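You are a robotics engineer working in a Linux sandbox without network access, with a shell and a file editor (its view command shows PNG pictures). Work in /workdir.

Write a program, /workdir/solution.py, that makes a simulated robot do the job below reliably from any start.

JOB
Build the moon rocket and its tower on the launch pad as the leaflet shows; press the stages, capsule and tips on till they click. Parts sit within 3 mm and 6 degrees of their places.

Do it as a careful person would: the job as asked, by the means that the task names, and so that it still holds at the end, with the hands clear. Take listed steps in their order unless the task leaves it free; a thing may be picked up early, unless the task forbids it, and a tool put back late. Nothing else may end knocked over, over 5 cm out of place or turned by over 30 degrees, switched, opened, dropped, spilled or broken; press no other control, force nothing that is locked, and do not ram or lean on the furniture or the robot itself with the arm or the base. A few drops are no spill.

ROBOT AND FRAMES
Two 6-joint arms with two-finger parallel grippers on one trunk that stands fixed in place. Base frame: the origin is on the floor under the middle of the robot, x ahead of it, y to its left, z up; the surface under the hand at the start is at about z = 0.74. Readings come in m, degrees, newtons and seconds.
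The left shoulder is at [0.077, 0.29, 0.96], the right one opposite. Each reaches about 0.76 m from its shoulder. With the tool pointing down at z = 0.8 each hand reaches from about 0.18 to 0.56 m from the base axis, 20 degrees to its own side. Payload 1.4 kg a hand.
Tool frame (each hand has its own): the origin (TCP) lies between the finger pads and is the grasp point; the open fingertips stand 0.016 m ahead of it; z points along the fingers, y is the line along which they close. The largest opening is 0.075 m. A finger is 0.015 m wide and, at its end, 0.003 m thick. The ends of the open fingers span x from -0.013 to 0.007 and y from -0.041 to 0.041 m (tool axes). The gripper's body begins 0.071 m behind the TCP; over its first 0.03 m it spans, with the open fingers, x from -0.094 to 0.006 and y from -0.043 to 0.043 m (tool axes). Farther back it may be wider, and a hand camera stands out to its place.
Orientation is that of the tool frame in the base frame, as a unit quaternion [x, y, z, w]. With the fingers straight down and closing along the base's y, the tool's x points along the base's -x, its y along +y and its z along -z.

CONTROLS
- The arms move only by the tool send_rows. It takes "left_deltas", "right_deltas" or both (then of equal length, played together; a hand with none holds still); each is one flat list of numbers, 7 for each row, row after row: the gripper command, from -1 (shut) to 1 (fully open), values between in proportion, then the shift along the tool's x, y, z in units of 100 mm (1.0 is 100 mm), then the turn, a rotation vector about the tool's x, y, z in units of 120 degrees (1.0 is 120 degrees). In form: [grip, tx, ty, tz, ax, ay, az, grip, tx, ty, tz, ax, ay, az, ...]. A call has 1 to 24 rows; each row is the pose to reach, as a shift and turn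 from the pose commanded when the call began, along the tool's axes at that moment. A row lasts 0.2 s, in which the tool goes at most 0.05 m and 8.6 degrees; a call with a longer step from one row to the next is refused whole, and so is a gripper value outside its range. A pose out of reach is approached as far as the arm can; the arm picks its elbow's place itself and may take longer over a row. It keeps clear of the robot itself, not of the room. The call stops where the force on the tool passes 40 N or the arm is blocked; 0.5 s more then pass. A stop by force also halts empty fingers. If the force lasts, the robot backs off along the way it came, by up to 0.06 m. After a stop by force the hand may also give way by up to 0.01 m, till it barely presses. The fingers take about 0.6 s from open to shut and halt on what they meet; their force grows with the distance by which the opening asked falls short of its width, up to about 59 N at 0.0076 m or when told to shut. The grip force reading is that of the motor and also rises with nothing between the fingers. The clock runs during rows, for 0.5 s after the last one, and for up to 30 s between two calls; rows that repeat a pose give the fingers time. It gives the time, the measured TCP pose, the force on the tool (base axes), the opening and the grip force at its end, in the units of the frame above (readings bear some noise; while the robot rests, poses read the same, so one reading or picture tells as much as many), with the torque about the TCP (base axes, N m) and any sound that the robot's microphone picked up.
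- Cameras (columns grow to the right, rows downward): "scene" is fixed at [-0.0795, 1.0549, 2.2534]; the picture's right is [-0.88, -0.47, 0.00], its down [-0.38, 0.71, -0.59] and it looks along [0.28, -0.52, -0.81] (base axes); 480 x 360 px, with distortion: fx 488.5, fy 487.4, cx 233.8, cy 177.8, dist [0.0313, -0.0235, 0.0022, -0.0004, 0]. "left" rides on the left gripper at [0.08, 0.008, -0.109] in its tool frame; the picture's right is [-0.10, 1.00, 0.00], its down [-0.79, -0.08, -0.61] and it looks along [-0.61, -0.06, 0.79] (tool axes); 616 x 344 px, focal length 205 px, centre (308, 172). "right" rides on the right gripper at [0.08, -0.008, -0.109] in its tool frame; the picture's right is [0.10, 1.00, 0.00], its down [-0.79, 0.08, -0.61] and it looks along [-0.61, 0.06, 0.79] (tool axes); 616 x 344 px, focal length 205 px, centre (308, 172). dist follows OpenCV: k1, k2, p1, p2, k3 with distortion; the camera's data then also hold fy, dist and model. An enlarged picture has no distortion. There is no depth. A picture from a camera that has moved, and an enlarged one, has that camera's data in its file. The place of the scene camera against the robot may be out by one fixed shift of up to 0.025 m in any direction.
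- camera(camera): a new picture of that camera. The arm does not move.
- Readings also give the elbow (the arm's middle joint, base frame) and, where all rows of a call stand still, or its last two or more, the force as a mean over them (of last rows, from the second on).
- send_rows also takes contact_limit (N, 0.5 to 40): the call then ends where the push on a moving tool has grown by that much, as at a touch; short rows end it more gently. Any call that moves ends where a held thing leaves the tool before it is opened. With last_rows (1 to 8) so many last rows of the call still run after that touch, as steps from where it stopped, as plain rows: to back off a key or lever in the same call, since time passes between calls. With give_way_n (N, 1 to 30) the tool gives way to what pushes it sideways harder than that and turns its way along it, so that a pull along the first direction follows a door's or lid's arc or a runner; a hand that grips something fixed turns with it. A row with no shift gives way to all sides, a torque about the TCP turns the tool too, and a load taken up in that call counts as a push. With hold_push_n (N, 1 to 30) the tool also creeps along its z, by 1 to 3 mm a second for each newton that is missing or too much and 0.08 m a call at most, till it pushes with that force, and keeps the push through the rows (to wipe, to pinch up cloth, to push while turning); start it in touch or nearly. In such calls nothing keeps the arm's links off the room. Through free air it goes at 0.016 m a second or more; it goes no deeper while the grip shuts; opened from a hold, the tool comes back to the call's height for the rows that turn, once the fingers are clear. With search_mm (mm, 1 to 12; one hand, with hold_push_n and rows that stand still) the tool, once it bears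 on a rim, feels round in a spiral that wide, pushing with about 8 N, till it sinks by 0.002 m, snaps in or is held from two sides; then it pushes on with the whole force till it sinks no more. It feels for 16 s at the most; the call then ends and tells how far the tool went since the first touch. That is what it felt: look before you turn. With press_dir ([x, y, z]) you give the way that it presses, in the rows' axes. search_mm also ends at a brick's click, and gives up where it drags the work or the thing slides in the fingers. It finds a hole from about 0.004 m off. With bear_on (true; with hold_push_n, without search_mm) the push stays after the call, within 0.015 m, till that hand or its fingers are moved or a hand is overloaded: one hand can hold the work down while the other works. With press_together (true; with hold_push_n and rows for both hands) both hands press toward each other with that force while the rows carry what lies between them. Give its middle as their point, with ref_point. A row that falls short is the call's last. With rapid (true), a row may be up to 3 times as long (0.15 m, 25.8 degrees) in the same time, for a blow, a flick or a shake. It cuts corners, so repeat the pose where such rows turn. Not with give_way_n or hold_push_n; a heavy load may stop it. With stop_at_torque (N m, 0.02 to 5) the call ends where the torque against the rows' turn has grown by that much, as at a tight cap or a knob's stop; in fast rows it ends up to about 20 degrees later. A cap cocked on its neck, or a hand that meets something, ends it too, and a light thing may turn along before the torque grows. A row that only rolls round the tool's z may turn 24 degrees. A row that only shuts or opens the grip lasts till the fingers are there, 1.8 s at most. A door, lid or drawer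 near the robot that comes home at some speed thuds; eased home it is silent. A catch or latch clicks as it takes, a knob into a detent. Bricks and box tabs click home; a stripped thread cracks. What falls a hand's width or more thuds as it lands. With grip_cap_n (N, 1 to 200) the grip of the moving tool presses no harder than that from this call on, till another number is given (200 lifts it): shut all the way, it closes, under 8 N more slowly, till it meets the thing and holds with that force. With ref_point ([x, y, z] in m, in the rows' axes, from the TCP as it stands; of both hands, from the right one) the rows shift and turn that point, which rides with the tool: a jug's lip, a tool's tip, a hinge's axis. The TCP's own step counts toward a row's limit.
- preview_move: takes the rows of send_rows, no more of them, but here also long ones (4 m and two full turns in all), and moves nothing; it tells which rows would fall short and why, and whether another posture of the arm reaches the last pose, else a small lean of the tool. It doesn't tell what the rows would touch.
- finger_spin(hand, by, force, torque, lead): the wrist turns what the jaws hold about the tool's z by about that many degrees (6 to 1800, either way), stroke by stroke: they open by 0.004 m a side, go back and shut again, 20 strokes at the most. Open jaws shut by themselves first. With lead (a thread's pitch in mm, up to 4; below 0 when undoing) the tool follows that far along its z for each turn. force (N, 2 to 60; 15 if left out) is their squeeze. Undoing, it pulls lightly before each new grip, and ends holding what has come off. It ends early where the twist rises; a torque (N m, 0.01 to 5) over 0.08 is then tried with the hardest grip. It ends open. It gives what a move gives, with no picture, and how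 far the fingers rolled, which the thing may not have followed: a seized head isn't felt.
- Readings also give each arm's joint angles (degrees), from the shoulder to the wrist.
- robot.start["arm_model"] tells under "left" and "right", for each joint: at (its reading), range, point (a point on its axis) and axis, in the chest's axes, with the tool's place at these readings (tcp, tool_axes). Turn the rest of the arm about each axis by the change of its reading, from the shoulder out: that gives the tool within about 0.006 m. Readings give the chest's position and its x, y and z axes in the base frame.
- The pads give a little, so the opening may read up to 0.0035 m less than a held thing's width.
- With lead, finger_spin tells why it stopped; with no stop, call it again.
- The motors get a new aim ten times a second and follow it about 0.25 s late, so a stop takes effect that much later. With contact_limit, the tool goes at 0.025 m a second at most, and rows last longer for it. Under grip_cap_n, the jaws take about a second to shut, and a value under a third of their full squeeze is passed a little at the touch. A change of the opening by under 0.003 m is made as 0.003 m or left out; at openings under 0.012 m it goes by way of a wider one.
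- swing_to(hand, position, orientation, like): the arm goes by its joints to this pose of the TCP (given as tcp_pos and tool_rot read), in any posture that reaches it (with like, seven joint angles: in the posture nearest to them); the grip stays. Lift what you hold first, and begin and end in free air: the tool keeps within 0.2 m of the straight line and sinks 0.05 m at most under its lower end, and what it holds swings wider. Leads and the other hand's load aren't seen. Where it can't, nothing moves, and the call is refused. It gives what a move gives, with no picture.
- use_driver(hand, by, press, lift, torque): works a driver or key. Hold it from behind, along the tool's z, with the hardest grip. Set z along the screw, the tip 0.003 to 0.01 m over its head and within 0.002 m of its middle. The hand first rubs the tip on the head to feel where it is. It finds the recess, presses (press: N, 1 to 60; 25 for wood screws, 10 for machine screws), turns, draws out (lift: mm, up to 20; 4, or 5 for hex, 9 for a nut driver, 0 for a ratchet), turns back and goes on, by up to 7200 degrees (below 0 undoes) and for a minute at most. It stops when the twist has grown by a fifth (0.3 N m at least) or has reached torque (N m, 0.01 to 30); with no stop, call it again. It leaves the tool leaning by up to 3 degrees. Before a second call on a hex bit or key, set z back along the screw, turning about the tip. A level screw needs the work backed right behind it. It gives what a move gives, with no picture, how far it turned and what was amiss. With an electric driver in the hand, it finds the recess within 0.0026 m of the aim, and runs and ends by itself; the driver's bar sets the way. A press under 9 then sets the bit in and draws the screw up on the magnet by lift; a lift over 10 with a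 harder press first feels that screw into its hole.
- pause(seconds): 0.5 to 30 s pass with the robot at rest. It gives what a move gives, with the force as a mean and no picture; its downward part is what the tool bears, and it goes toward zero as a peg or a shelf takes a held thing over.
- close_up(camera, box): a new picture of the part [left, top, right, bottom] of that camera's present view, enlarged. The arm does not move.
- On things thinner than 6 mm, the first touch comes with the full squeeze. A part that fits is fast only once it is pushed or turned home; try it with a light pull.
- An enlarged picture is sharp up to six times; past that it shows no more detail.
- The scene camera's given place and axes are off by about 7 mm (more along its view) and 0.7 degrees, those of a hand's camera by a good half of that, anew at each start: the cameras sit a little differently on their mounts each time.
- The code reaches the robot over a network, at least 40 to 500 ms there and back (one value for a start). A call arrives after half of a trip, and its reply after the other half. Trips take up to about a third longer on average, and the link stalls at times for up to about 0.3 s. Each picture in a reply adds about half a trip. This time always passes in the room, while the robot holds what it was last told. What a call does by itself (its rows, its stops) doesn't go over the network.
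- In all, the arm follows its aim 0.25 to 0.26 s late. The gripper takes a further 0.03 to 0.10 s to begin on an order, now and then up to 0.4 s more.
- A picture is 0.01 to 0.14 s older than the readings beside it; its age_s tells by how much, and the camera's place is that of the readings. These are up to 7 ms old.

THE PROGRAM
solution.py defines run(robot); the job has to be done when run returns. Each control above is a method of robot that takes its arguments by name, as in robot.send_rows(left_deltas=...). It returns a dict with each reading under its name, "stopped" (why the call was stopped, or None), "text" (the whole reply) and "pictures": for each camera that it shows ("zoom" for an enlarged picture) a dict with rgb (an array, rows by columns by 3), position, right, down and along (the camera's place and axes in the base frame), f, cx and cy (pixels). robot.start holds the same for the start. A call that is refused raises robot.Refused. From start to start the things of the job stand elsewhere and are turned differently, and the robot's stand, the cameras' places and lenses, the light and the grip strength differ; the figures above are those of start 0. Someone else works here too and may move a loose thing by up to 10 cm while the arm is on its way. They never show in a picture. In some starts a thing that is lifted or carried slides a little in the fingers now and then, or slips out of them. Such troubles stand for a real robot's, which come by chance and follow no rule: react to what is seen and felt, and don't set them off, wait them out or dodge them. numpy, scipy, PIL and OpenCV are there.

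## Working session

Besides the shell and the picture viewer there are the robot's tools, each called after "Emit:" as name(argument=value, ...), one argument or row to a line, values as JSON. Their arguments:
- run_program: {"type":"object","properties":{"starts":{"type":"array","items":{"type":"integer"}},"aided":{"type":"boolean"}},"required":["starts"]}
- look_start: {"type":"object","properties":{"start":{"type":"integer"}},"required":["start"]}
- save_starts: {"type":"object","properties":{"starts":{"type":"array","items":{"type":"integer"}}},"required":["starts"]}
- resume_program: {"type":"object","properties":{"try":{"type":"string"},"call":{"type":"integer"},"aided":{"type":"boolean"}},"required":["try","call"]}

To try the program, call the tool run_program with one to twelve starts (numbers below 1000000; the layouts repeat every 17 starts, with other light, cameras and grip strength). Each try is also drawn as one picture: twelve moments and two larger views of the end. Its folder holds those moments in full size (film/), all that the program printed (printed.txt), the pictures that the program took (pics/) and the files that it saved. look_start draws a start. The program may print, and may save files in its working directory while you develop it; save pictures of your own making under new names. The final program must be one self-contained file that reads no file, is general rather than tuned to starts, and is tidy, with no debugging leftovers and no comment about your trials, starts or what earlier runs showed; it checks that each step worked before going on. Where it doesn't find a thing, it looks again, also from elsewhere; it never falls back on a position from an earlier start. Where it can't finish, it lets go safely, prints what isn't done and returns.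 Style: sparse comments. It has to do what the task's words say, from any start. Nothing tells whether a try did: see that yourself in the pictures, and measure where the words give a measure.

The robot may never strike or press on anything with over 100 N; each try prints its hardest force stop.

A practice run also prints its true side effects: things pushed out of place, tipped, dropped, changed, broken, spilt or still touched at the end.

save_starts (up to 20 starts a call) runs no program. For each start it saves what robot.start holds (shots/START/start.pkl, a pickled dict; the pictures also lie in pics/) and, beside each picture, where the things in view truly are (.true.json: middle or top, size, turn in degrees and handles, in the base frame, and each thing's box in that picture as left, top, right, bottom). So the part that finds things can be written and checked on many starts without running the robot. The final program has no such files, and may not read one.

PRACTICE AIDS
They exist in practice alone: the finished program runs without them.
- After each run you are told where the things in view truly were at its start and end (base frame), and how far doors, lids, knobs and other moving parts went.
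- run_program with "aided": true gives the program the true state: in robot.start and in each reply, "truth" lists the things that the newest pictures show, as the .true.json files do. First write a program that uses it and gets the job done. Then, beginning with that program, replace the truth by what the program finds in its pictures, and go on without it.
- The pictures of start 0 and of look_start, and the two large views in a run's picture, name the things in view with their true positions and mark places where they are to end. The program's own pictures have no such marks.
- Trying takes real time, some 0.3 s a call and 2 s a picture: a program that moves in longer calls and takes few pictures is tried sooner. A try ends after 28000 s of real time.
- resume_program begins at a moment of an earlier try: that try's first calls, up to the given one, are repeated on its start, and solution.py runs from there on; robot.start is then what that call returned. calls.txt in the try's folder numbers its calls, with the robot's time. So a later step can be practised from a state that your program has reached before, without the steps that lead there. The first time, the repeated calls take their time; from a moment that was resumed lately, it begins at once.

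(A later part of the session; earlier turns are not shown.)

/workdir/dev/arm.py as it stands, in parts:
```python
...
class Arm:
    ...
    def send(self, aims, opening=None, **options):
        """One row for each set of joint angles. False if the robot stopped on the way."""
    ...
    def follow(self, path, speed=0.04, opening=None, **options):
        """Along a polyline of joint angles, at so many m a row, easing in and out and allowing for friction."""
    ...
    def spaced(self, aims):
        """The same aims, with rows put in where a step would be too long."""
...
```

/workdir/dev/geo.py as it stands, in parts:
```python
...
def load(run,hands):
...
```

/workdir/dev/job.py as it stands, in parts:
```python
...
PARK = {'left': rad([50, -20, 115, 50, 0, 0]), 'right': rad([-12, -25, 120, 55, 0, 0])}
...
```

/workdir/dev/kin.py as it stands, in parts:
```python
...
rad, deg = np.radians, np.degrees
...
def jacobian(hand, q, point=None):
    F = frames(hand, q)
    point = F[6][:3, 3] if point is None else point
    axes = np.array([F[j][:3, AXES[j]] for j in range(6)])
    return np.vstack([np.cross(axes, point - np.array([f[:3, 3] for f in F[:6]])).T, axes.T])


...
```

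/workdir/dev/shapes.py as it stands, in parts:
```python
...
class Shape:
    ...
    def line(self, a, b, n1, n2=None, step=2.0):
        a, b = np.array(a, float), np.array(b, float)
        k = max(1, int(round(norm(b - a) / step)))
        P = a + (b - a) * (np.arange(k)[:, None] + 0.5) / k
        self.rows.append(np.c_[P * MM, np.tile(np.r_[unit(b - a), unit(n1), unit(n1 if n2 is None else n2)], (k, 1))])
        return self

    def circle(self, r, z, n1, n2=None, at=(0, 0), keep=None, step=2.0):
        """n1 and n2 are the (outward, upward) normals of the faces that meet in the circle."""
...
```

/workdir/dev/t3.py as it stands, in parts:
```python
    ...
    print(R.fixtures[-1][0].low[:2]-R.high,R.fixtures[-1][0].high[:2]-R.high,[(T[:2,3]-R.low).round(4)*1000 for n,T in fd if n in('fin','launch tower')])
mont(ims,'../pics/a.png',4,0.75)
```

```bash
cd /workdir; cat dev/shapes.py; cat dev/tools.py; sed -n 1,70p dev/vis.py
```

```text
from vis import *
from scipy.spatial import ConvexHull
from scipy.stats import theilslopes


class Shape:
    """A rigid body made of turned and flat-faced pieces, given in millimetres."""

    def __init__(self):
        self.solids, self.cones, self.rows, self.holes = [], [], [], []

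    def line(self, a, b, n1, n2=None, step=2.0):
        a, b = np.array(a, float), np.array(b, float)
        k = max(1, int(round(norm(b - a) / step)))
        P = a + (b - a) * (np.arange(k)[:, None] + 0.5) / k
        self.rows.append(np.c_[P * MM, np.tile(np.r_[unit(b - a), unit(n1), unit(n1 if n2 is None else n2)], (k, 1))])
        return self

    def circle(self, r, z, n1, n2=None, at=(0, 0), keep=None, step=2.0):
        """n1 and n2 are the (outward, upward) normals of the faces that meet in the circle."""
        a = np.linspace(0, 2 * np.pi, max(16, int(2 * np.pi * r / step)), endpoint=False) + 0.05
        out = np.c_[np.cos(a), np.sin(a), 0 * a]
        P = out * r + (*at, z)
        rows = np.c_[P * MM, np.cross(EZ, out), unit(out * n1[0] + EZ * n1[1]), unit(out * (n2 or n1)[0] + EZ * (n2 or n1)[1])]
        self.rows.append(rows if keep is None else rows[keep(P)])
        return self

    def solid(self, points):
        planes = np.unique(np.round(ConvexHull(np.array(points, float) * MM).equations, 6), axis=0)
        self.solids.append((planes, np.array(points, float) * MM))
        return self

    def lathe(self, profile, at=(0, 0), smooth=25, keep=None):
        """The profile runs from the bottom to the top as (radius, height) pairs."""
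        p = np.array([(0, profile[0][1]), *profile, (0, profile[-1][1])], float)
        d = unit(np.diff(p, axis=0))
        n = np.c_[d[:, 1], -d[:, 0]]
        ring = np.c_[np.cos(np.arange(12) * np.pi / 6), np.sin(np.arange(12) * np.pi / 6)]
        piece = []
        for i in range(1, len(p) - 1):
            if d[i - 1] @ d[i] < np.cos(rad(smooth)):
                self.circle(p[i, 0], p[i, 1], tuple(n[i - 1]), tuple(n[i]), at, keep)
            if p[i + 1, 1] > p[i, 1]:
                self.cones.append(np.r_[at, p[i], p[i + 1]] * MM)
            piece.append(np.c_[ring * p[i, 0] + at, np.full(12, p[i, 1])])
            if i == len(p) - 2 or d[i - 1, 0] * d[i, 1] - d[i - 1, 1] * d[i, 0] < -1e-6:
                if np.ptp(np.vstack(piece)[:, 2]) > 0:
                    self.solid(np.vstack(piece))
                piece = piece[-1:]
        return self

    def prism(self, outline, axis, low, high, edges=True):
        """A convex outline, counter-clockwise about the given coordinate axis, drawn out along it."""
        ends = [np.roll(np.c_[np.full(len(outline), c), outline], axis, 1) for c in (low, high)]
        e = np.eye(3)[axis]
        side = unit(np.cross(np.roll(ends[0], -1, 0) - ends[0], e))
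        for i in range(len(outline) if edges else 0):
            self.line(ends[0][i], ends[1][i], side[i - 1], side[i])
            for V, n in zip(ends, (-e, e)):
                self.line(V[i], V[(i + 1) % len(V)], side[i], n)
        return self.solid(np.vstack(ends))

    def box(self, x0, x1, y0, y1, z0, z1, edges=True):
        return self.prism([(x0, y0), (x1, y0), (x1, y1), (x0, y1)], 2, z0, z1, edges)

    def hole(self, r, top, at=(0, 0)):
        self.holes.append(np.r_[at, r] * MM)
        return self.circle(r, top, (0, 1), at=at).circle(r, 0, (0, -1), at=at)

    def loop(self, corners, z, n=EZ):
        for a, b in zip(corners, corners[1:] + corners[:1]):
            self.line((*a, z), (*b, z), n)
        return self

    def done(self):
        self.edges = np.vstack(self.rows) if self.rows else np.zeros((0, 12))
        self.cones = np.array(self.cones).reshape(-1, 6)
        self.planes = np.vstack([s[0] for s in self.solids]).astype(np.float32)
        self.first = np.cumsum([0] + [len(s[0]) for s in self.solids[:-1]])
        self.points = np.vstack([s[1] for s in self.solids])
        self.low, self.high = self.points.min(0), self.points.max(0)
        self.middle = (self.low + self.high) / 2
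        self.radius = norm(self.points - self.middle, axis=1).max()
        return self

    def distance(self, P):
        """A lower bound of each point's distance from the body; below 0 inside."""
        d = np.asarray(P, np.float32) @ self.planes[:, :3].T + self.planes[:, 3]
        d = np.maximum.reduceat(d, self.first, axis=-1).min(-1)
        for x, y, r in self.holes:
            d = np.maximum(d, r - np.hypot(P[..., 0] - x, P[..., 1] - y))
        return d

    def hides(self, P, eye, slack=0.0004):
        """Which of the points lie behind the body as seen from the eye; all in the body's frame."""
        out = np.zeros(len(P), bool)
        d = P - eye
        t = np.clip((d @ (self.middle - eye)) / (d * d).sum(1), 0, 1)
        near = norm(eye + d * t[:, None] - self.middle, axis=1) < self.radius + max(0, -slack)
        if near.any():
            a = P[near].astype(np.float32) @ self.planes[:, :3].T + (self.planes[:, 3] + np.float32(slack))
            b = self.planes[:, :3] @ eye.astype(np.float32) + (self.planes[:, 3] + np.float32(slack))
            with np.errstate(divide='ignore', invalid='ignore'):
                t = a / (a - b)
            enter = np.maximum.reduceat(np.where(a > 0, np.where(b > 0, 2, t), 0), self.first, axis=1)
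            leave = np.minimum.reduceat(np.where((b > 0) & (a <= 0), t, 1), self.first, axis=1)
            out[near] = (enter < leave).any(1)
        return out

    def outline(self, eye):
        """Points and directions of the edges and contours that face the eye."""
        E = self.edges
        to_eye = unit(eye - E[:, :3])
        facing = np.maximum((E[:, 6:9] * to_eye).sum(1), (E[:, 9:12] * to_eye).sum(1)) > 0.03
        P, D = [E[facing, :3]], [E[facing, 3:6]]
        for x, y, r0, z0, r1, z1 in self.cones:
            c = (r0 + (r1 - r0) * (eye[2] - z0) / (z1 - z0)) / np.hypot(eye[0] - x, eye[1] - y)
            if abs(c) < 0.98:
                k = max(1, int(np.hypot(z1 - z0, r1 - r0) / 0.0015))
                for a in np.arctan2(eye[1] - y, eye[0] - x) + np.array([-1, 1]) * np.arccos(c):
                    A, B = (np.array([x + r * np.cos(a), y + r * np.sin(a), z]) for r, z in ((r0, z0), (r1, z1)))
                    P.append(A + (B - A) * (np.arange(k)[:, None] + 0.5) / k)
                    D.append(np.tile(unit(B - A), (k, 1)))
        return np.vstack(P), np.vstack(D)


class Group:
    """Shapes that move as one; their poses are given in the group's frame."""

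    def __init__(self, members, middle):
        self.members, self.middle = members, middle

    def outline(self, eye):
        lines = [(T, *shape.outline(apply(inv(T), eye))) for shape, T in self.members]
        return np.vstack([apply(T, P) for T, P, _ in lines]), np.vstack([D @ T[:3, :3].T for T, _, D in lines])

    def hides(self, P, eye):
        return np.any([shape.hides(apply(inv(T), P), apply(inv(T), eye)) for shape, T in self.members], 0)


def visible_outline(shape, T, view, others=(), most=400):
    eye = view.T[:3, 3]
    P, D = shape.outline(apply(inv(T), eye))
    W = apply(T, P)
    uv = view.project(W)
    keep = np.nonzero((uv > 3).all(1) & (uv < (view.w - 4, view.h - 4)).all(1) & ((W - eye) @ view.T[:3, 2] > 0.02))[0]
    keep = keep[np.linspace(0, len(keep) - 1, min(len(keep), 2 * most)).astype(int)]
    keep = keep[~shape.hides(P[keep], apply(inv(T), eye))]
    for other, To, *slack in (*others, *view.near):
        keep = keep[~other.hides(apply(inv(To), W[keep]), apply(inv(To), eye), *slack)]
    keep = keep[np.linspace(0, len(keep) - 1, min(len(keep), most)).astype(int)]
    return P[keep], D[keep]


def edge_profiles(view, uv, n, reach):
    """Edge strength along each normal, within reach pixels either way; also the step between samples."""
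    step = max(1.0, reach / 7)
    image = view.blurred(step)
    k = np.arange(-int(np.ceil(reach / step)) - 2, int(np.ceil(reach / step)) + 3) * step
    at = (uv[:, None] + n[:, None] * k[:, None]).astype(np.float32)
    side = (n[:, None, ::-1] * (1, -1) * 1.3 * step).astype(np.float32)
    v = sum(cv2.remap(image, at + s * side, None, cv2.INTER_LINEAR, borderMode=cv2.BORDER_REPLICATE) for s in (-1, 0, 1)) / 3
    level = cv2.blur(v, (7, 1), borderType=cv2.BORDER_REPLICATE)[:, 1:-1] + 18
    g = (v[:, 2:] - v[:, :-2]) / level
    mean = g.mean(2)
    return np.sqrt(mean ** 2 + 3 * ((g - mean[..., None]) ** 2).sum(2)), k[1:-1], step


def find_edges(view, uv, n, reach):
    """Offsets and strengths of the three best edges on each normal."""
    g, k, step = edge_profiles(view, uv, n, reach)
    a, b, c = g[:, :-2], g[:, 1:-1], g[:, 2:]
    peak = np.where((b >= a) & (b > c), b, 0)
    offset = k[1:-1] + step * 0.5 * (a - c) / np.minimum(a - 2 * b + c, -1e-6)
    best = np.argsort(-peak, axis=1)[:, :3]
    peak, offset = np.take_along_axis(peak, best, 1), np.take_along_axis(offset, best, 1)
    power = peak ** 2 / (peak ** 2 + 0.07 ** 2) * np.sqrt(peak / (peak.max(1, keepdims=True) + 1e-6))
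    return np.where(peak > 0, offset, 0), power


def edge_rows(shape, T, view, P, D):
    W = apply(T, P)
    uv = view.project(W)
    tangent = view.project(W + 1e-4 * D @ T[:3, :3].T) - uv
    n = unit(tangent)[:, ::-1] * (1, -1)
    Pc = apply(inv(view.T), W)
    g = np.c_[n, -(n * Pc[:, :2]).sum(1) / Pc[:, 2]] * (view.f / Pc[:, 2:]) @ view.T[:3, :3].T
    seen = np.clip(norm(tangent, axis=1) / 1e-4 * Pc[:, 2] / view.f, 0, 1)
    return uv, n, np.c_[g, np.cross(W - apply(T, shape.middle), g)], seen


class Fit:
    def __init__(self, T, score, count, cov):
        self.T, self.score, self.count, self.cov = T, score, count, cov


def fit_pose(shape, T, views, spread=(0.01,) * 3 + (0.2,) * 3, reach=0.005, others=(), most=300, axes=None, fine=2.5):
    """Moves the shape till its outline lies on the pictures' edges. spread: how far the first guess may be out."""
    T0, centre = T, shape.middle
    A = np.kron(np.eye(2), np.eye(3) if axes is None else axes)
    prior = A @ np.diag(np.asarray(spread, float) ** -2) @ A.T
    scale = [v.f / norm(apply(T, centre) - v.T[:3, 3]) for v in views]
    steps = max(1, int(np.ceil(np.log(max(reach * max(scale) / fine, 1.01)) / np.log(1.7))))
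    H, hit, count = prior, 0.0, 0.0
    for it in range(steps + 2):
        if it in (0, 2, steps):
            samples = [visible_outline(shape, T, v, others, most if it >= steps else most // 2) for v in views]
        J, offset, power, width, seen = [], [], [], [], []
        for v, (P, D), s in zip(views, samples, scale):
            if len(P) > 5:
                px = max(fine, reach * s / 1.7 ** it) if it < steps else fine
                uv, n, rows, w = edge_rows(shape, T, v, P, D)
                o, p = find_edges(v, uv, n, px)
                J.append(rows), offset.append(o), power.append(p), width.append(np.full(len(P), px)), seen.append(w)
        if not J:
            return Fit(T0, 0.0, 0, np.linalg.inv(prior))
        J, offset, power, width, seen = map(np.concatenate, (J, offset, power, width, seen))
        back = gap(T @ shift(*centre), T0 @ shift(*centre))
        x = np.zeros(6)
        for narrow in (0.6, 0.4, 0.28, 0.22):
            sigma = width * narrow
            like = power * np.exp(-0.5 * ((offset - (J @ x)[:, None]) / sigma[:, None]) ** 2)
            total = like.sum(1)
            w = seen * total / (total + 0.15) / (sigma ** 2 + 0.5) / 6
            H = prior + (J.T * w) @ J
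            x = np.linalg.solve(H, prior @ back + J.T @ (w * (like * offset).sum(1) / (total + 1e-9)))
        T = moved(T @ shift(*centre), x) @ shift(*-centre)
        hit = (power * np.exp(-0.5 * ((offset - (J @ x)[:, None]) / 0.8) ** 2)).max(1) @ seen
        count = seen.sum()
    return Fit(T, hit / max(count, 1), count, np.linalg.inv(H))
from vis import *
import pickle,time,sys
sys.path.insert(0,'/workdir')
from mont import mont
np.set_printoptions(precision=2,suppress=True,linewidth=170)
def ortho(v,x0,x1,y0,y1,z,res):
    X,Y=np.meshgrid(np.arange(x1,x0,-res),np.arange(y1,y0,-res),indexing='ij')
    uv=v.project(np.stack([X,Y,X*0+z],-1)).astype(np.float32)
    return cv2.remap(v.rgb,uv[...,0],uv[...,1],cv2.INTER_CUBIC)[:,:,::-1].copy()
def gridlines(im,x0,x1,y0,y1,res,step=0.1):
    for x in np.arange(np.ceil(x0/step)*step,x1,step):
        r=int(round((x1-x)/res)); cv2.line(im,(0,r),(im.shape[1],r),(255,0,255),1); cv2.putText(im,'%.2f'%x,(2,r-2),0,0.4,(255,0,0),1)
    for y in np.arange(np.ceil(y0/step)*step,y1,step):
        c=int(round((y1-y)/res)); cv2.line(im,(c,0),(c,im.shape[0]),(255,0,255),1); cv2.putText(im,'%.2f'%y,(c+2,12),0,0.4,(255,0,0),1)
    return im
def plane_view(v,F,u0,u1,w0,w1,res,step=0.01,gamma=0.7,lines=True):
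    """rectify on the x-z plane of frame F: x to the right, z up"""
    U,W=np.meshgrid(np.arange(u0,u1,res),np.arange(w1,w0,-res))
    uv=v.project(apply(F,np.stack([U,U*0,W],-1))).astype(np.float32)
    im=cv2.remap(v.rgb,uv[...,0],uv[...,1],cv2.INTER_CUBIC)[:,:,::-1]
    im=np.ascontiguousarray((255*(im/255.)**gamma).astype(np.uint8)); o=im.copy()
    for x in np.arange(np.ceil(u0/step)*step,u1,step):
        c=int(round((x-u0)/res)); cv2.line(o,(c,0),(c,im.shape[0] if lines else 8),(255,0,255),1); cv2.putText(im,'%g'%round(x*1000),(c+1,10),0,0.35,(255,0,0),1)
    for z in np.arange(np.ceil(w0/step)*step,w1,step):
        r=int(round((w1-z)/res)); cv2.line(o,(0,r),(im.shape[1] if lines else 8,r),(255,0,255),1); cv2.putText(im,'%g'%round(z*1000),(1,r-1),0,0.35,(255,0,0),1)
    return cv2.addWeighted(im,0.7,o,0.3,0)
from shapes import *
def draw(v,items,scale=1,gamma=0.8,others=()):
    im=np.ascontiguousarray((255*(v.rgb[:,:,::-1]/255.)**gamma).astype(np.uint8))
    if scale!=1: im=cv2.resize(im,None,fx=scale,fy=scale,interpolation=cv2.INTER_CUBIC)
    for k,(s,T) in enumerate(items):
        P,D=visible_outline(s,T,v,list(others)+[o for j,o in enumerate(items) if j!=k],1500)
        for p in (v.project(apply(T,P))+0.5)*scale-0.5: cv2.circle(im,(int(p[0]*16),int(p[1]*16)),10,(255,0,255),-1,cv2.LINE_AA,4)
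    return im
import copy
import cv2
from kin import *

MAT_Z, TABLE_Z = 0.748, 0.74


class View:
    """A picture with its pinhole, the camera's pose T and the bodies near the lens that hide things."""

    def __init__(self, picture, T, cast):
        self.rgb, self.T, self.cast = np.ascontiguousarray(picture['rgb']), T, cast
        self.f, self.c = float(picture['f']), np.array([picture['cx'], picture['cy']], float) - 0.5
        self.h, self.w = self.rgb.shape[:2]
        self.near, self.cache = [], {}

    def blurred(self, step):
        level = int(round(np.log2(step) * 1.5))
        if level not in self.cache:
            self.cache[level] = cv2.GaussianBlur(self.rgb.astype(np.float32), (0, 0), 0.7 * 2 ** (level / 1.5))
        return self.cache[level]

    def posed(self, T):
        """The same picture, with the camera's pose given anew."""
        view = copy.copy(self)
        view.T, view.near = T, [(shape, T @ inv(self.T) @ Tn, slack) for shape, Tn, slack in self.near]
        return view

    def pix(self, Pc):
        return Pc[..., :2] / np.maximum(Pc[..., 2:], 1e-3) * self.f + self.c

    def project(self, P):
        return self.pix((np.asarray(P) - self.T[:3, 3]) @ self.T[:3, :3])

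    def sample(self, image, P):
        """What an image of this view's size holds where the points fall; 0 outside."""
        Pc = (np.asarray(P) - self.T[:3, 3]) @ self.T[:3, :3]
        u, v = np.moveaxis(np.rint(self.pix(Pc)).astype(int), -1, 0)
        inside = (u >= 0) & (u < self.w) & (v >= 0) & (v < self.h) & (Pc[..., 2] > 0)
        return image[v * inside, u * inside] * inside

    def paint(self, image, shape, T, value, rim=3):
        """Fills the shape's silhouette."""
        for _, points in shape.solids:
            P = apply(inv(self.T) @ T, points)
            front, back = P[P[:, 2] > 0.005], P[P[:, 2] <= 0.005]
            if len(front):
                cut = front[:, None] + (back - front[:, None]) * ((0.005 - front[:, None, 2:]) / (back[:, 2:] - front[:, None, 2:]))
                hull = cv2.convexHull(self.pix(np.vstack([front, cut.reshape(-1, 3)])).clip(-3e4, 3e4).round().astype(np.int32))
                cv2.fillConvexPoly(image, hull, value)
                if rim:
                    cv2.polylines(image, [hull], True, value, 2 * rim)
        return image

    def rays(self, uv):
        uv = np.asarray(uv, float)
        return np.concatenate([(uv - self.c) / self.f, np.ones(uv.shape[:-1] + (1,))], -1)

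    def on_plane(self, uv, z):
        d = self.rays(uv) @ self.T[:3, :3].T
        return self.T[:3, 3] + d * ((z - self.T[2, 3]) / np.minimum(d[..., 2:], -1e-3))


def green_mask(rgb):
    f = cv2.GaussianBlur(rgb, (0, 0), 1.5).astype(np.float32) + 4
    r, g, b = f[..., 0], f[..., 1], f[..., 2]
    return (g > 1.1 * r) & (g > 0.98 * b) & (g > 25)


def chroma(rgb):
```

```bash
cd /workdir; cat > solution.py <<'E'
import sys,os,pickle
sys.path.insert(0,'/workdir/dev')
import devrun
from devrun import log
from job import *
def friction(robot,which):
    a=Arm(robot,'left'); b=Arm(robot,'right'); b.follow([PARK['right']]); rng=np.random.default_rng(0); out=[]
    for q0 in (rad([-17,32,66,60,-2,-15]),rad([-25,12,95,20,15,30]))[which:which+1]:
        a.follow([q0])
        down=np.linalg.solve(jacobian('left',q0),[0,0,-1,0,0,0]); sg=np.where(down>0,1,-1); sg[[0,4,5]]=1
        stroke=rad([0.8,1.5,1.2,1.5,1.2,1.2])*sg; band=rad([0.3,1.0,0.35,0.5,0.45,0.42])*sg
        S={'s1':[2*stroke]*2+[0*band]*2,'s3':[2*stroke]*2+[k*stroke for k in(1.33,.67,0,0)],'ease':[2*stroke]*2+[k*stroke for k in(1.2,.6,.2,0,0)],
           'small':[2.6*band]*2+[0*band]*2,
           'd8':[band*k*(-1)**i for i,k in enumerate(np.linspace(2.5,0.3,8))]+[0*band],'d14':[band*k*(-1)**i for i,k in enumerate(np.linspace(2.2,0.2,14))]+[0*band],
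           'd22':[band*k*(-1)**i for i,k in enumerate(np.linspace(2.0,0.6,22))]+[0*band],
           'dd':[band*k*(-1)**i for i,k in enumerate(np.linspace(1.6,0.5,9)) for _ in (0,1)]+[0*band]}
        for name,rows in S.items():
            for i in range(10):
                g=q0+rng.normal(size=6)*rad(0.2); a.send(a.spaced(g-np.array(rows))); out.append((name,q0,g,a.q))
                pickle.dump(out,open('log.pkl','wb'))
def main(robot,job,cfg):
    s=int(os.getcwd().split('start')[-1])
    friction(robot,s%2)
def run(robot): devrun.run(robot,main)
E
```

```text
(no output)
```

Emit:
run_program(
  starts=[1,4,2,3],
)

```text
start 1: the program ran to its end; ended at 234 s after 82 calls; force stops 0; side effects: none; picture: runs/017_start1/film.png
truly, at the start (base frame, m): launch pad middle [0.422, 0.15, 0.764], turned -90.0 degrees; tail unit middle [0.308, 0.283, 0.772], turned -93.0 degrees; tail fin middle [0.322, 0.41, 0.775], turned -90.0 degrees; short booster pair middle [0.399, 0.34, 0.816], turned 21.0 degrees; tail fin middle [0.322, 0.485, 0.775], turned -90.0 degrees; short booster pair middle [0.494, 0.415, 0.816], turned -11.0 degrees; booster yoke middle [0.275, 0.059, 0.755], turned 142.0 degrees; launch tower middle [0.512, -0.025, 0.833], turned -90.0 degrees; first stage middle [0.404, 0.459, 0.77], turned -170.0 degrees; red booster tip middle [0.535, 0.029, 0.759], turned -7.0 degrees; red booster tip middle [0.462, -0.108, 0.759], turned 142.0 degrees; red booster tip middle [0.528, 0.127, 0.759], turned -120.0 degrees; red booster tip middle [0.275, -0.105, 0.759], turned 153.0 degrees; second stage middle [0.511, -0.233, 0.768], turned -35.0 degrees; crew capsule middle [0.262, 0.166, 0.765], turned -108.0 degrees;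 nose spike middle [0.324, -0.085, 0.755], turned -27.0 degrees
truly, at the end (base frame, m): launch pad middle [0.422, 0.15, 0.764], turned -90.0 degrees; tail unit middle [0.308, 0.283, 0.772], turned -93.0 degrees; tail fin middle [0.322, 0.41, 0.775], turned -90.0 degrees; short booster pair middle [0.399, 0.34, 0.816], turned 21.0 degrees; tail fin middle [0.322, 0.485, 0.775], turned -90.0 degrees; short booster pair middle [0.494, 0.415, 0.816], turned -11.0 degrees; booster yoke middle [0.275, 0.059, 0.755], turned 142.0 degrees; launch tower middle [0.512, -0.025, 0.833], turned -90.0 degrees; first stage middle [0.404, 0.459, 0.77], turned -170.0 degrees; red booster tip middle [0.535, 0.029, 0.759], turned -7.0 degrees; red booster tip middle [0.462, -0.108, 0.759], turned 142.0 degrees; red booster tip middle [0.528, 0.127, 0.759], turned -120.0 degrees; red booster tip middle [0.275, -0.105, 0.759], turned 153.0 degrees; second stage middle [0.511, -0.233, 0.768], turned -35.0 degrees; crew capsule middle [0.262, 0.166, 0.765], turned -108.0 degrees; nose spike middle [0.324, -0.085, 0.755], turned -27.0 degrees

start 4: the program ran to its end; ended at 244 s after 82 calls; force stops 0; side effects: none; picture: runs/017_start4/film.png
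truly, at the start (base frame, m): launch pad middle [0.412, 0.013, 0.764], turned -12.0 degrees; tail unit middle [0.594, 0.13, 0.772], turned 108.0 degrees; tail fin middle [0.376, 0.251, 0.775], turned -90.0 degrees; short booster pair middle [0.321, 0.2, 0.816], turned 174.0 degrees; tail fin middle [0.376, 0.326, 0.775], turned -90.0 degrees; short booster pair middle [0.596, 0.272, 0.816], turned 177.0 degrees; booster yoke middle [0.315, -0.165, 0.755], turned 128.0 degrees; launch tower middle [0.569, -0.183, 0.833], turned -90.0 degrees; first stage middle [0.472, 0.342, 0.77], turned 157.0 degrees; red booster tip middle [0.455, -0.224, 0.759], turned -50.0 degrees; red booster tip middle [0.421, -0.406, 0.759], turned -43.0 degrees; red booster tip middle [0.621, -0.295, 0.759], turned 38.0 degrees; red booster tip middle [0.356, -0.399, 0.759], turned 172.0 degrees; second stage middle [0.586, 0.01, 0.768], turned -66.0 degrees; crew capsule middle [0.293, -0.407, 0.761], turned 125.0 degrees; nose spike middle [0.322, -0.355, 0.755], turned 169.0 degrees
truly, at the end (base frame, m): launch pad middle [0.412, 0.013, 0.764], turned -12.0 degrees; tail unit middle [0.594, 0.13, 0.772], turned 108.0 degrees; tail fin middle [0.376, 0.251, 0.775], turned -90.0 degrees; short booster pair middle [0.321, 0.2, 0.816], turned 174.0 degrees; tail fin middle [0.376, 0.326, 0.775], turned -90.0 degrees; short booster pair middle [0.596, 0.272, 0.816], turned 177.0 degrees; booster yoke middle [0.315, -0.165, 0.755], turned 128.0 degrees; launch tower middle [0.569, -0.183, 0.833], turned -90.0 degrees; first stage middle [0.472, 0.342, 0.77], turned 157.0 degrees; red booster tip middle [0.455, -0.224, 0.759], turned -50.0 degrees; red booster tip middle [0.421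, -0.406, 0.759], turned -43.0 degrees; red booster tip middle [0.621, -0.295, 0.759], turned 38.0 degrees; red booster tip middle [0.356, -0.399, 0.759], turned 172.0 degrees; second stage middle [0.586, 0.01, 0.768], turned -66.0 degrees; crew capsule middle [0.293, -0.407, 0.761], turned 125.0 degrees; nose spike middle [0.322, -0.355, 0.755], turned 169.0 degrees

start 2: the program ran to its end; ended at 225 s after 82 calls; force stops 0; side effects: none; picture: runs/017_start2/film.png
truly, at the start (base frame, m): launch pad middle [0.48, 0.104, 0.764], turned -90.0 degrees; tail unit middle [0.364, 0.014, 0.772], turned 73.0 degrees; tail fin middle [0.379, 0.363, 0.775], turned -90.0 degrees; short booster pair middle [0.317, 0.294, 0.816], turned -52.0 degrees; tail fin middle [0.379, 0.438, 0.775], turned -90.0 degrees; short booster pair middle [0.596, 0.469, 0.816], turned 175.0 degrees; booster yoke middle [0.347, -0.302, 0.754], turned -45.0 degrees; launch tower middle [0.57, -0.071, 0.833], turned -90.0 degrees; first stage middle [0.379, 0.494, 0.77], turned 56.0 degrees; red booster tip middle [0.279, -0.045, 0.751], turned 144.0 degrees; red booster tip middle [0.437, -0.028, 0.759], turned 114.0 degrees; red booster tip middle [0.457, -0.155, 0.759], turned -95.0 degrees; red booster tip middle [0.569, -0.169, 0.759], turned -38.0 degrees; second stage middle [0.601, 0.124, 0.768], turned 31.0 degrees; crew capsule middle [0.362, -0.184, 0.765], turned -149.0 degrees; nose spike middle [0.455, -0.074, 0.755], turned 2.0 degrees
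truly, at the end (base frame, m): launch pad middle [0.48, 0.104, 0.764], turned -90.0 degrees; tail unit middle [0.364, 0.014, 0.772], turned 73.0 degrees; tail fin middle [0.379, 0.363, 0.775], turned -90.0 degrees; short booster pair middle [0.317, 0.294, 0.816], turned -52.0 degrees; tail fin middle [0.379, 0.438, 0.775], turned -90.0 degrees; short booster pair middle [0.596, 0.469, 0.816], turned 175.0 degrees; booster yoke middle [0.347, -0.302, 0.754], turned -45.0 degrees; launch tower middle [0.57, -0.071, 0.833], turned -90.0 degrees; first stage middle [0.379, 0.494, 0.77], turned 56.0 degrees; red booster tip middle [0.279, -0.045, 0.751], turned 144.0 degrees; red booster tip middle [0.437, -0.028, 0.759], turned 114.0 degrees; red booster tip middle [0.457, -0.155, 0.759], turned -95.0 degrees; red booster tip middle [0.569, -0.169, 0.759], turned -38.0 degrees; second stage middle [0.601, 0.124, 0.768], turned 31.0 degrees; crew capsule middle [0.362, -0.184, 0.765], turned -149.0 degrees; nose spike middle [0.455, -0.074, 0.755], turned 2.0 degrees

start 3: the program ran to its end; ended at 243 s after 82 calls; force stops 0; side effects: none; picture: runs/017_start3/film.png
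truly, at the start (base frame, m): launch pad middle [0.48, 0.071, 0.764], turned 171.0 degrees; tail unit middle [0.317, 0.29, 0.772], turned -132.0 degrees; tail fin middle [0.376, 0.36, 0.775], turned -90.0 degrees; short booster pair middle [0.542, 0.237, 0.816], turned 95.0 degrees; tail fin middle [0.376, 0.435, 0.775], turned -90.0 degrees; short booster pair middle [0.328, 0.493, 0.816], turned -160.0 degrees; booster yoke middle [0.294, 0.005, 0.753], turned -107.0 degrees; launch tower middle [0.565, -0.075, 0.833], turned -90.0 degrees; first stage middle [0.558, 0.478, 0.77], turned -41.0 degrees; red booster tip middle [0.391, -0.065, 0.759], turned -128.0 degrees; red booster tip middle [0.455, -0.099, 0.759], turned 142.0 degrees; red booster tip middle [0.414, -0.154, 0.759], turned -127.0 degrees; red booster tip middle [0.576, -0.289, 0.759], turned -8.0 degrees; second stage middle [0.292, 0.179, 0.763], turned 137.0 degrees; crew capsule middle [0.492, -0.282, 0.765], turned -164.0 degrees; nose spike middle [0.354, -0.084, 0.755], turned 145.0 degrees
truly, at the end (base frame, m): launch pad middle [0.48, 0.071, 0.764], turned 171.0 degrees; tail unit middle [0.317, 0.29, 0.772], turned -132.0 degrees; tail fin middle [0.376, 0.36, 0.775], turned -90.0 degrees; short booster pair middle [0.542, 0.237, 0.816], turned 95.0 degrees; tail fin middle [0.376, 0.435, 0.775], turned -90.0 degrees; short booster pair middle [0.328, 0.493, 0.816], turned -160.0 degrees; booster yoke middle [0.294, 0.005, 0.753], turned -107.0 degrees; launch tower middle [0.565, -0.075, 0.833], turned -90.0 degrees; first stage middle [0.558, 0.478, 0.77], turned -41.0 degrees; red booster tip middle [0.391, -0.065, 0.759], turned -128.0 degrees; red booster tip middle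 [0.455, -0.099, 0.759], turned 142.0 degrees; red booster tip middle [0.414, -0.154, 0.759], turned -127.0 degrees; red booster tip middle [0.576, -0.289, 0.759], turned -8.0 degrees; second stage middle [0.292, 0.179, 0.763], turned 137.0 degrees; crew capsule middle [0.492, -0.282, 0.765], turned -164.0 degrees; nose spike middle [0.354, -0.084, 0.755], turned 145.0 degrees
```

```bash
cd /workdir/dev; cat > t10.py <<'E'
from kin import *
import pickle,glob,sys
np.set_printoptions(precision=2,suppress=True,linewidth=200)
for f in sorted(glob.glob('../runs/%s_*/log.pkl'%sys.argv[1])):
    L=pickle.load(open(f,'rb')); print(f)
    for name in dict.fromkeys(l[0] for l in L):
        R=[l for l in L if l[0]==name][1:]
        e=np.array([l[3]-l[2] for l in R]); J=jacobian('left',R[0][1]); x=e@J.T*1000
        print('%-6s'%name,'mean',deg(e.mean(0)),'sd',deg(e.std(0)),'xyz',x.mean(0)[:3],'sd',x.std(0)[:3])
E
python3 t10.py 017
```

```text
../runs/017_start1/log.pkl
s1     mean [-0.26 -0.86 -0.59  0.1  -0.3  -0.36] sd [0.25 0.18 0.39 0.3  0.24 0.18] xyz [-0.24 -1.63 11.07] sd [1.34 1.3  2.16]
s3     mean [-0.25 -0.76 -0.41  0.35 -0.48 -0.42] sd [0.15 0.22 0.45 0.3  0.21 0.12] xyz [-1.13 -0.65  8.05] sd [1.07 0.73 0.94]
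ease   mean [-0.3  -0.69 -0.35  0.38 -0.55 -0.53] sd [0.09 0.09 0.26 0.2  0.15 0.11] xyz [-1.47 -0.79  6.89] sd [0.73 0.37 0.93]
small  mean [-0.2  -0.77 -0.24  0.13 -0.43 -0.31] sd [0.13 0.24 0.19 0.27 0.18 0.18] xyz [-0.8  -0.39  7.61] sd [0.93 0.61 1.86]
d8     mean [-0.02  0.17  0.02  0.01 -0.03  0.  ] sd [0.08 0.18 0.4  0.2  0.1  0.07] xyz [ 0.02 -0.15 -1.67] sd [0.89 0.81 1.42]
d14    mean [ 0.07 -0.    0.23  0.01  0.02  0.06] sd [0.1  0.3  0.32 0.06 0.12 0.07] xyz [-0.45  0.82 -1.7 ] sd [1.19 0.67 1.4 ]
d22    mean [-0.03  0.04  0.2  -0.06 -0.06  0.01] sd [0.13 0.16 0.29 0.14 0.16 0.08] xyz [-0.42  0.12 -1.66] sd [0.84 0.97 0.89]
dd     mean [ 0.12  0.    0.13  0.13 -0.    0.11] sd [0.15 0.18 0.43 0.22 0.08 0.12] xyz [-0.21  1.32 -1.35] sd [1.26 1.22 1.97]
../runs/017_start2/log.pkl
s1     mean [-0.47  1.33 -0.31  0.24 -0.4  -0.44] sd [0.08 0.12 0.22 0.15 0.19 0.18] xyz [-0.41 -2.93 -8.81] sd [0.29 0.57 0.3 ]
s3     mean [-0.33  1.22 -0.52  0.6  -0.41 -0.54] sd [0.05 0.1  0.2  0.12 0.07 0.11] xyz [-0.77 -1.67 -7.22] sd [0.46 0.35 0.59]
ease   mean [-0.35  1.24 -0.62  0.71 -0.55 -0.53] sd [0.06 0.15 0.28 0.27 0.08 0.13] xyz [-0.79 -1.43 -6.96] sd [0.45 0.34 0.73]
small  mean [-0.22  1.19 -0.05  0.23 -0.33 -0.46] sd [0.1  0.3  0.46 0.28 0.1  0.17] xyz [-0.78 -0.92 -9.15] sd [1.05 0.74 1.47]
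d8     mean [ 0.    0.04  0.17  0.1   0.06 -0.02] sd [0.08 0.1  0.29 0.21 0.08 0.1 ] xyz [-1.05  0.16 -1.31] sd [0.52 0.59 1.14]
d14    mean [-0.06  0.09  0.16  0.06 -0.01 -0.02] sd [0.09 0.1  0.26 0.15 0.06 0.09] xyz [-0.92 -0.18 -1.61] sd [0.42 0.71 1.05]
d22    mean [ 0.01  0.11  0.07  0.21 -0.03  0.03] sd [0.07 0.13 0.15 0.17 0.06 0.06] xyz [-0.98  0.52 -1.38] sd [0.33 0.52 0.8 ]
dd     mean [-0.03  0.13  0.11  0.14  0.02 -0.06] sd [0.05 0.1  0.25 0.23 0.05 0.09] xyz [-1.   -0.07 -1.68] sd [0.5  0.55 1.15]
../runs/017_start3/log.pkl
s1     mean [-0.42 -0.89 -0.66  0.08 -0.51 -0.28] sd [0.17 0.3  0.3  0.32 0.17 0.12] xyz [-0.3  -2.45 11.83] sd [1.17 0.78 2.05]
s3     mean [-0.26 -0.73 -0.53  0.49 -0.54 -0.35] sd [0.11 0.11 0.3  0.29 0.13 0.15] xyz [-1.01 -0.52  8.3 ] sd [0.27 0.83 1.29]
ease   mean [-0.24 -0.76 -0.36  0.32 -0.57 -0.35] sd [0.09 0.15 0.19 0.13 0.14 0.09] xyz [-0.94 -0.3   7.81] sd [0.58 0.51 0.57]
small  mean [-0.13 -0.98 -0.46  0.43 -0.39 -0.28] sd [0.13 0.21 0.28 0.23 0.24 0.13] xyz [-1.    0.26 10.04] sd [0.99 0.8  1.55]
d8     mean [ 0.1   0.04  0.21 -0.02 -0.03 -0.05] sd [0.08 0.16 0.22 0.19 0.16 0.11] xyz [-0.11  1.07 -1.79] sd [0.66 0.72 0.86]
d14    mean [ 0.13  0.03  0.29 -0.12  0.    0.04] sd [0.05 0.11 0.12 0.12 0.09 0.1 ] xyz [ 0.05  1.27 -1.98] sd [0.48 0.45 0.89]
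d22    mean [ 0.13  0.03  0.25 -0.1  -0.    0.04] sd [0.04 0.13 0.08 0.18 0.07 0.04] xyz [ 0.1   1.19 -1.8 ] sd [0.53 0.41 1.11]
dd     mean [0.15 0.1  0.19 0.03 0.03 0.07] sd [0.09 0.15 0.29 0.13 0.12 0.09] xyz [ 0.06  1.36 -2.27] sd [1.03 0.56 1.42]
../runs/017_start4/log.pkl
s1     mean [-0.43  1.28 -0.4   0.34 -0.39 -0.37] sd [0.08 0.16 0.32 0.24 0.13 0.11] xyz [-0.44 -2.54 -8.11] sd [0.59 0.62 1.12]
s3     mean [-0.34  1.12 -0.33  0.44 -0.41 -0.42] sd [0.11 0.25 0.37 0.28 0.14 0.13] xyz [-0.88 -1.65 -7.33] sd [0.54 0.75 1.03]
ease   mean [-0.37  1.15 -0.59  0.59 -0.48 -0.4 ] sd [0.03 0.18 0.25 0.27 0.12 0.09] xyz [-0.53 -1.77 -6.33] sd [0.52 0.33 0.95]
small  mean [-0.11  1.34 -0.25  0.37 -0.38 -0.3 ] sd [0.09 0.14 0.16 0.13 0.12 0.07] xyz [-0.3   0.06 -9.36] sd [0.65 0.77 0.68]
d8     mean [-0.04  0.1   0.14  0.08 -0.03 -0.05] sd [0.04 0.14 0.32 0.2  0.06 0.11] xyz [-0.87 -0.02 -1.59] sd [0.74 0.43 0.84]
d14    mean [-0.04  0.13  0.19  0.02 -0.08 -0.06] sd [0.04 0.13 0.18 0.21 0.06 0.1 ] xyz [-0.78  0.09 -2.02] sd [0.61 0.44 0.78]
d22    mean [-0.08  0.12  0.11  0.06 -0.09 -0.04] sd [0.06 0.11 0.32 0.3  0.07 0.14] xyz [-0.74 -0.17 -1.61] sd [0.55 0.48 1.22]
dd     mean [-0.08  0.13  0.09  0.11 -0.1  -0.05] sd [0.07 0.06 0.19 0.24 0.1  0.12] xyz [-0.83 -0.13 -1.57] sd [0.47 0.51 0.91]
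```

```bash
cd /workdir; cat > solution.py <<'E'
import sys,os,pickle
sys.path.insert(0,'/workdir/dev')
import devrun
from devrun import log
from job import *
def friction(robot,which):
    a=Arm(robot,'left'); b=Arm(robot,'right'); b.follow([PARK['right']]); rng=np.random.default_rng(which); out=[]
    q0=(rad([-17,32,66,60,-2,-15]),rad([-25,12,95,20,15,30]))[which%2]
    a.follow([q0]); band=rad([0.35,1.1,0.5,0.55,0.5,0.5]); mid=rad([0,-0.1,-0.15,0,0,0])
    for i in range(260):
        s=np.where(rng.random(6)<0.7,np.sign(q0-a.q),-np.sign(q0-a.q)); A=band*s*rng.uniform(0.8,2.4,6)*(rng.random(6)<0.6)
        q=a.q.copy(); a.send([q+mid+A,q+mid]); out.append((q,A,a.q-q))
    pickle.dump(out,open('log.pkl','wb'))
def main(robot,job,cfg):
    s=int(os.getcwd().split('start')[-1])
    friction(robot,s)
def run(robot): devrun.run(robot,main)
E
```

```text
(no output)
```

Emit:
run_program(
  starts=[1,4],
)

```text
start 1: the program ran to its end; ended at 285 s after 262 calls; force stops 0; side effects: none; picture: runs/018_start1/film.png
truly, at the start (base frame, m): launch pad middle [0.422, 0.15, 0.764], turned -90.0 degrees; tail unit middle [0.308, 0.283, 0.772], turned -93.0 degrees; tail fin middle [0.322, 0.41, 0.775], turned -90.0 degrees; short booster pair middle [0.399, 0.34, 0.816], turned 21.0 degrees; tail fin middle [0.322, 0.485, 0.775], turned -90.0 degrees; short booster pair middle [0.494, 0.415, 0.816], turned -11.0 degrees; booster yoke middle [0.275, 0.059, 0.755], turned 142.0 degrees; launch tower middle [0.512, -0.025, 0.833], turned -90.0 degrees; first stage middle [0.404, 0.459, 0.77], turned -170.0 degrees; red booster tip middle [0.535, 0.029, 0.759], turned -7.0 degrees; red booster tip middle [0.462, -0.108, 0.759], turned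 142.0 degrees; red booster tip middle [0.528, 0.127, 0.759], turned -120.0 degrees; red booster tip middle [0.275, -0.105, 0.759], turned 153.0 degrees; second stage middle [0.511, -0.233, 0.768], turned -35.0 degrees; crew capsule middle [0.262, 0.166, 0.765], turned -108.0 degrees; nose spike middle [0.324, -0.085, 0.755], turned -27.0 degrees
truly, at the end (base frame, m): launch pad middle [0.422, 0.15, 0.764], turned -90.0 degrees; tail unit middle [0.308, 0.283, 0.772], turned -93.0 degrees; tail fin middle [0.322, 0.41, 0.775], turned -90.0 degrees; short booster pair middle [0.399, 0.34, 0.816], turned 21.0 degrees; tail fin middle [0.322, 0.485, 0.775], turned -90.0 degrees; short booster pair middle [0.494, 0.415, 0.816], turned -11.0 degrees; booster yoke middle [0.275, 0.059, 0.755], turned 142.0 degrees; launch tower middle [0.512, -0.025, 0.833], turned -90.0 degrees; first stage middle [0.404, 0.459, 0.77], turned -170.0 degrees; red booster tip middle [0.535, 0.029, 0.759], turned -7.0 degrees; red booster tip middle [0.462, -0.108, 0.759], turned 142.0 degrees; red booster tip middle [0.528, 0.127, 0.759], turned -120.0 degrees; red booster tip middle [0.275, -0.105, 0.759], turned 153.0 degrees; second stage middle [0.511, -0.233, 0.768], turned -35.0 degrees; crew capsule middle [0.262, 0.166, 0.765], turned -108.0 degrees; nose spike middle [0.324, -0.085, 0.755], turned -27.0 degrees

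start 4: the program ran to its end; ended at 323 s after 262 calls; force stops 0; side effects: none; picture: runs/018_start4/film.png
truly, at the start (base frame, m): launch pad middle [0.412, 0.013, 0.764], turned -12.0 degrees; tail unit middle [0.594, 0.13, 0.772], turned 108.0 degrees; tail fin middle [0.376, 0.251, 0.775], turned -90.0 degrees; short booster pair middle [0.321, 0.2, 0.816], turned 174.0 degrees; tail fin middle [0.376, 0.326, 0.775], turned -90.0 degrees; short booster pair middle [0.596, 0.272, 0.816], turned 177.0 degrees; booster yoke middle [0.315, -0.165, 0.755], turned 128.0 degrees; launch tower middle [0.569, -0.183, 0.833], turned -90.0 degrees; first stage middle [0.472, 0.342, 0.77], turned 157.0 degrees; red booster tip middle [0.455, -0.224, 0.759], turned -50.0 degrees; red booster tip middle [0.421, -0.406, 0.759], turned -43.0 degrees; red booster tip middle [0.621, -0.295, 0.759], turned 38.0 degrees; red booster tip middle [0.356, -0.399, 0.759], turned 172.0 degrees; second stage middle [0.586, 0.01, 0.768], turned -66.0 degrees; crew capsule middle [0.293, -0.407, 0.761], turned 125.0 degrees; nose spike middle [0.322, -0.355, 0.755], turned 169.0 degrees
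truly, at the end (base frame, m): launch pad middle [0.412, 0.013, 0.764], turned -12.0 degrees; tail unit middle [0.594, 0.13, 0.772], turned 108.0 degrees; tail fin middle [0.376, 0.251, 0.775], turned -90.0 degrees; short booster pair middle [0.321, 0.2, 0.816], turned 174.0 degrees; tail fin middle [0.376, 0.326, 0.775], turned -90.0 degrees; short booster pair middle [0.596, 0.272, 0.816], turned 177.0 degrees; booster yoke middle [0.315, -0.165, 0.755], turned 128.0 degrees; launch tower middle [0.569, -0.183, 0.833], turned -90.0 degrees; first stage middle [0.472, 0.342, 0.77], turned 157.0 degrees; red booster tip middle [0.455, -0.224, 0.759], turned -50.0 degrees; red booster tip middle [0.421, -0.406, 0.759], turned -43.0 degrees; red booster tip middle [0.621, -0.295, 0.759], turned 38.0 degrees; red booster tip middle [0.356, -0.399, 0.759], turned 172.0 degrees; second stage middle [0.586, 0.01, 0.768], turned -66.0 degrees; crew capsule middle [0.293, -0.407, 0.761], turned 125.0 degrees; nose spike middle [0.322, -0.355, 0.755], turned 169.0 degrees
```

```bash
cd /workdir/dev; cat > t11.py <<'E'
from kin import *
import pickle,glob,sys,cv2
rows=[]
for f in sorted(glob.glob('../runs/%s_*/log.pkl'%sys.argv[1])):
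    L=pickle.load(open(f,'rb')); A=deg(np.array([l[1] for l in L])); D=deg(np.array([l[2] for l in L])); ims=[]
    for j in range(6):
        im=np.full((300,260,3),255,np.uint8); m=np.abs(A[:,j]).max()*1.05
        for k in np.arange(-3,3.1,0.5):
            cv2.line(im,(int(130+k/m*130),0),(int(130+k/m*130),300),(220,)*3 if k else (0,0,0)); cv2.line(im,(0,int(150-k*110)),(260,int(150-k*110)),(220,)*3 if k else (0,0,0))
        for i in range(1,len(A)): 
            prev=[d for d in D[:i,j] if abs(d)>0.08][-1:] or [0]
            cv2.circle(im,(int(130+A[i,j]/m*130),int(150-D[i,j]*110)),2,(0,0,255) if prev[0]>0 else (255,0,0),-1)
        cv2.putText(im,'J%d'%(j+1),(5,15),0,0.5,(0,0,0)); cv2.rectangle(im,(0,0),(259,299),(0,0,0)); ims.append(im)
    rows.append(np.hstack(ims))
cv2.imwrite('../pics/a.png',np.vstack(rows))
E
python3 t11.py 018
```

```text
(no output)
```

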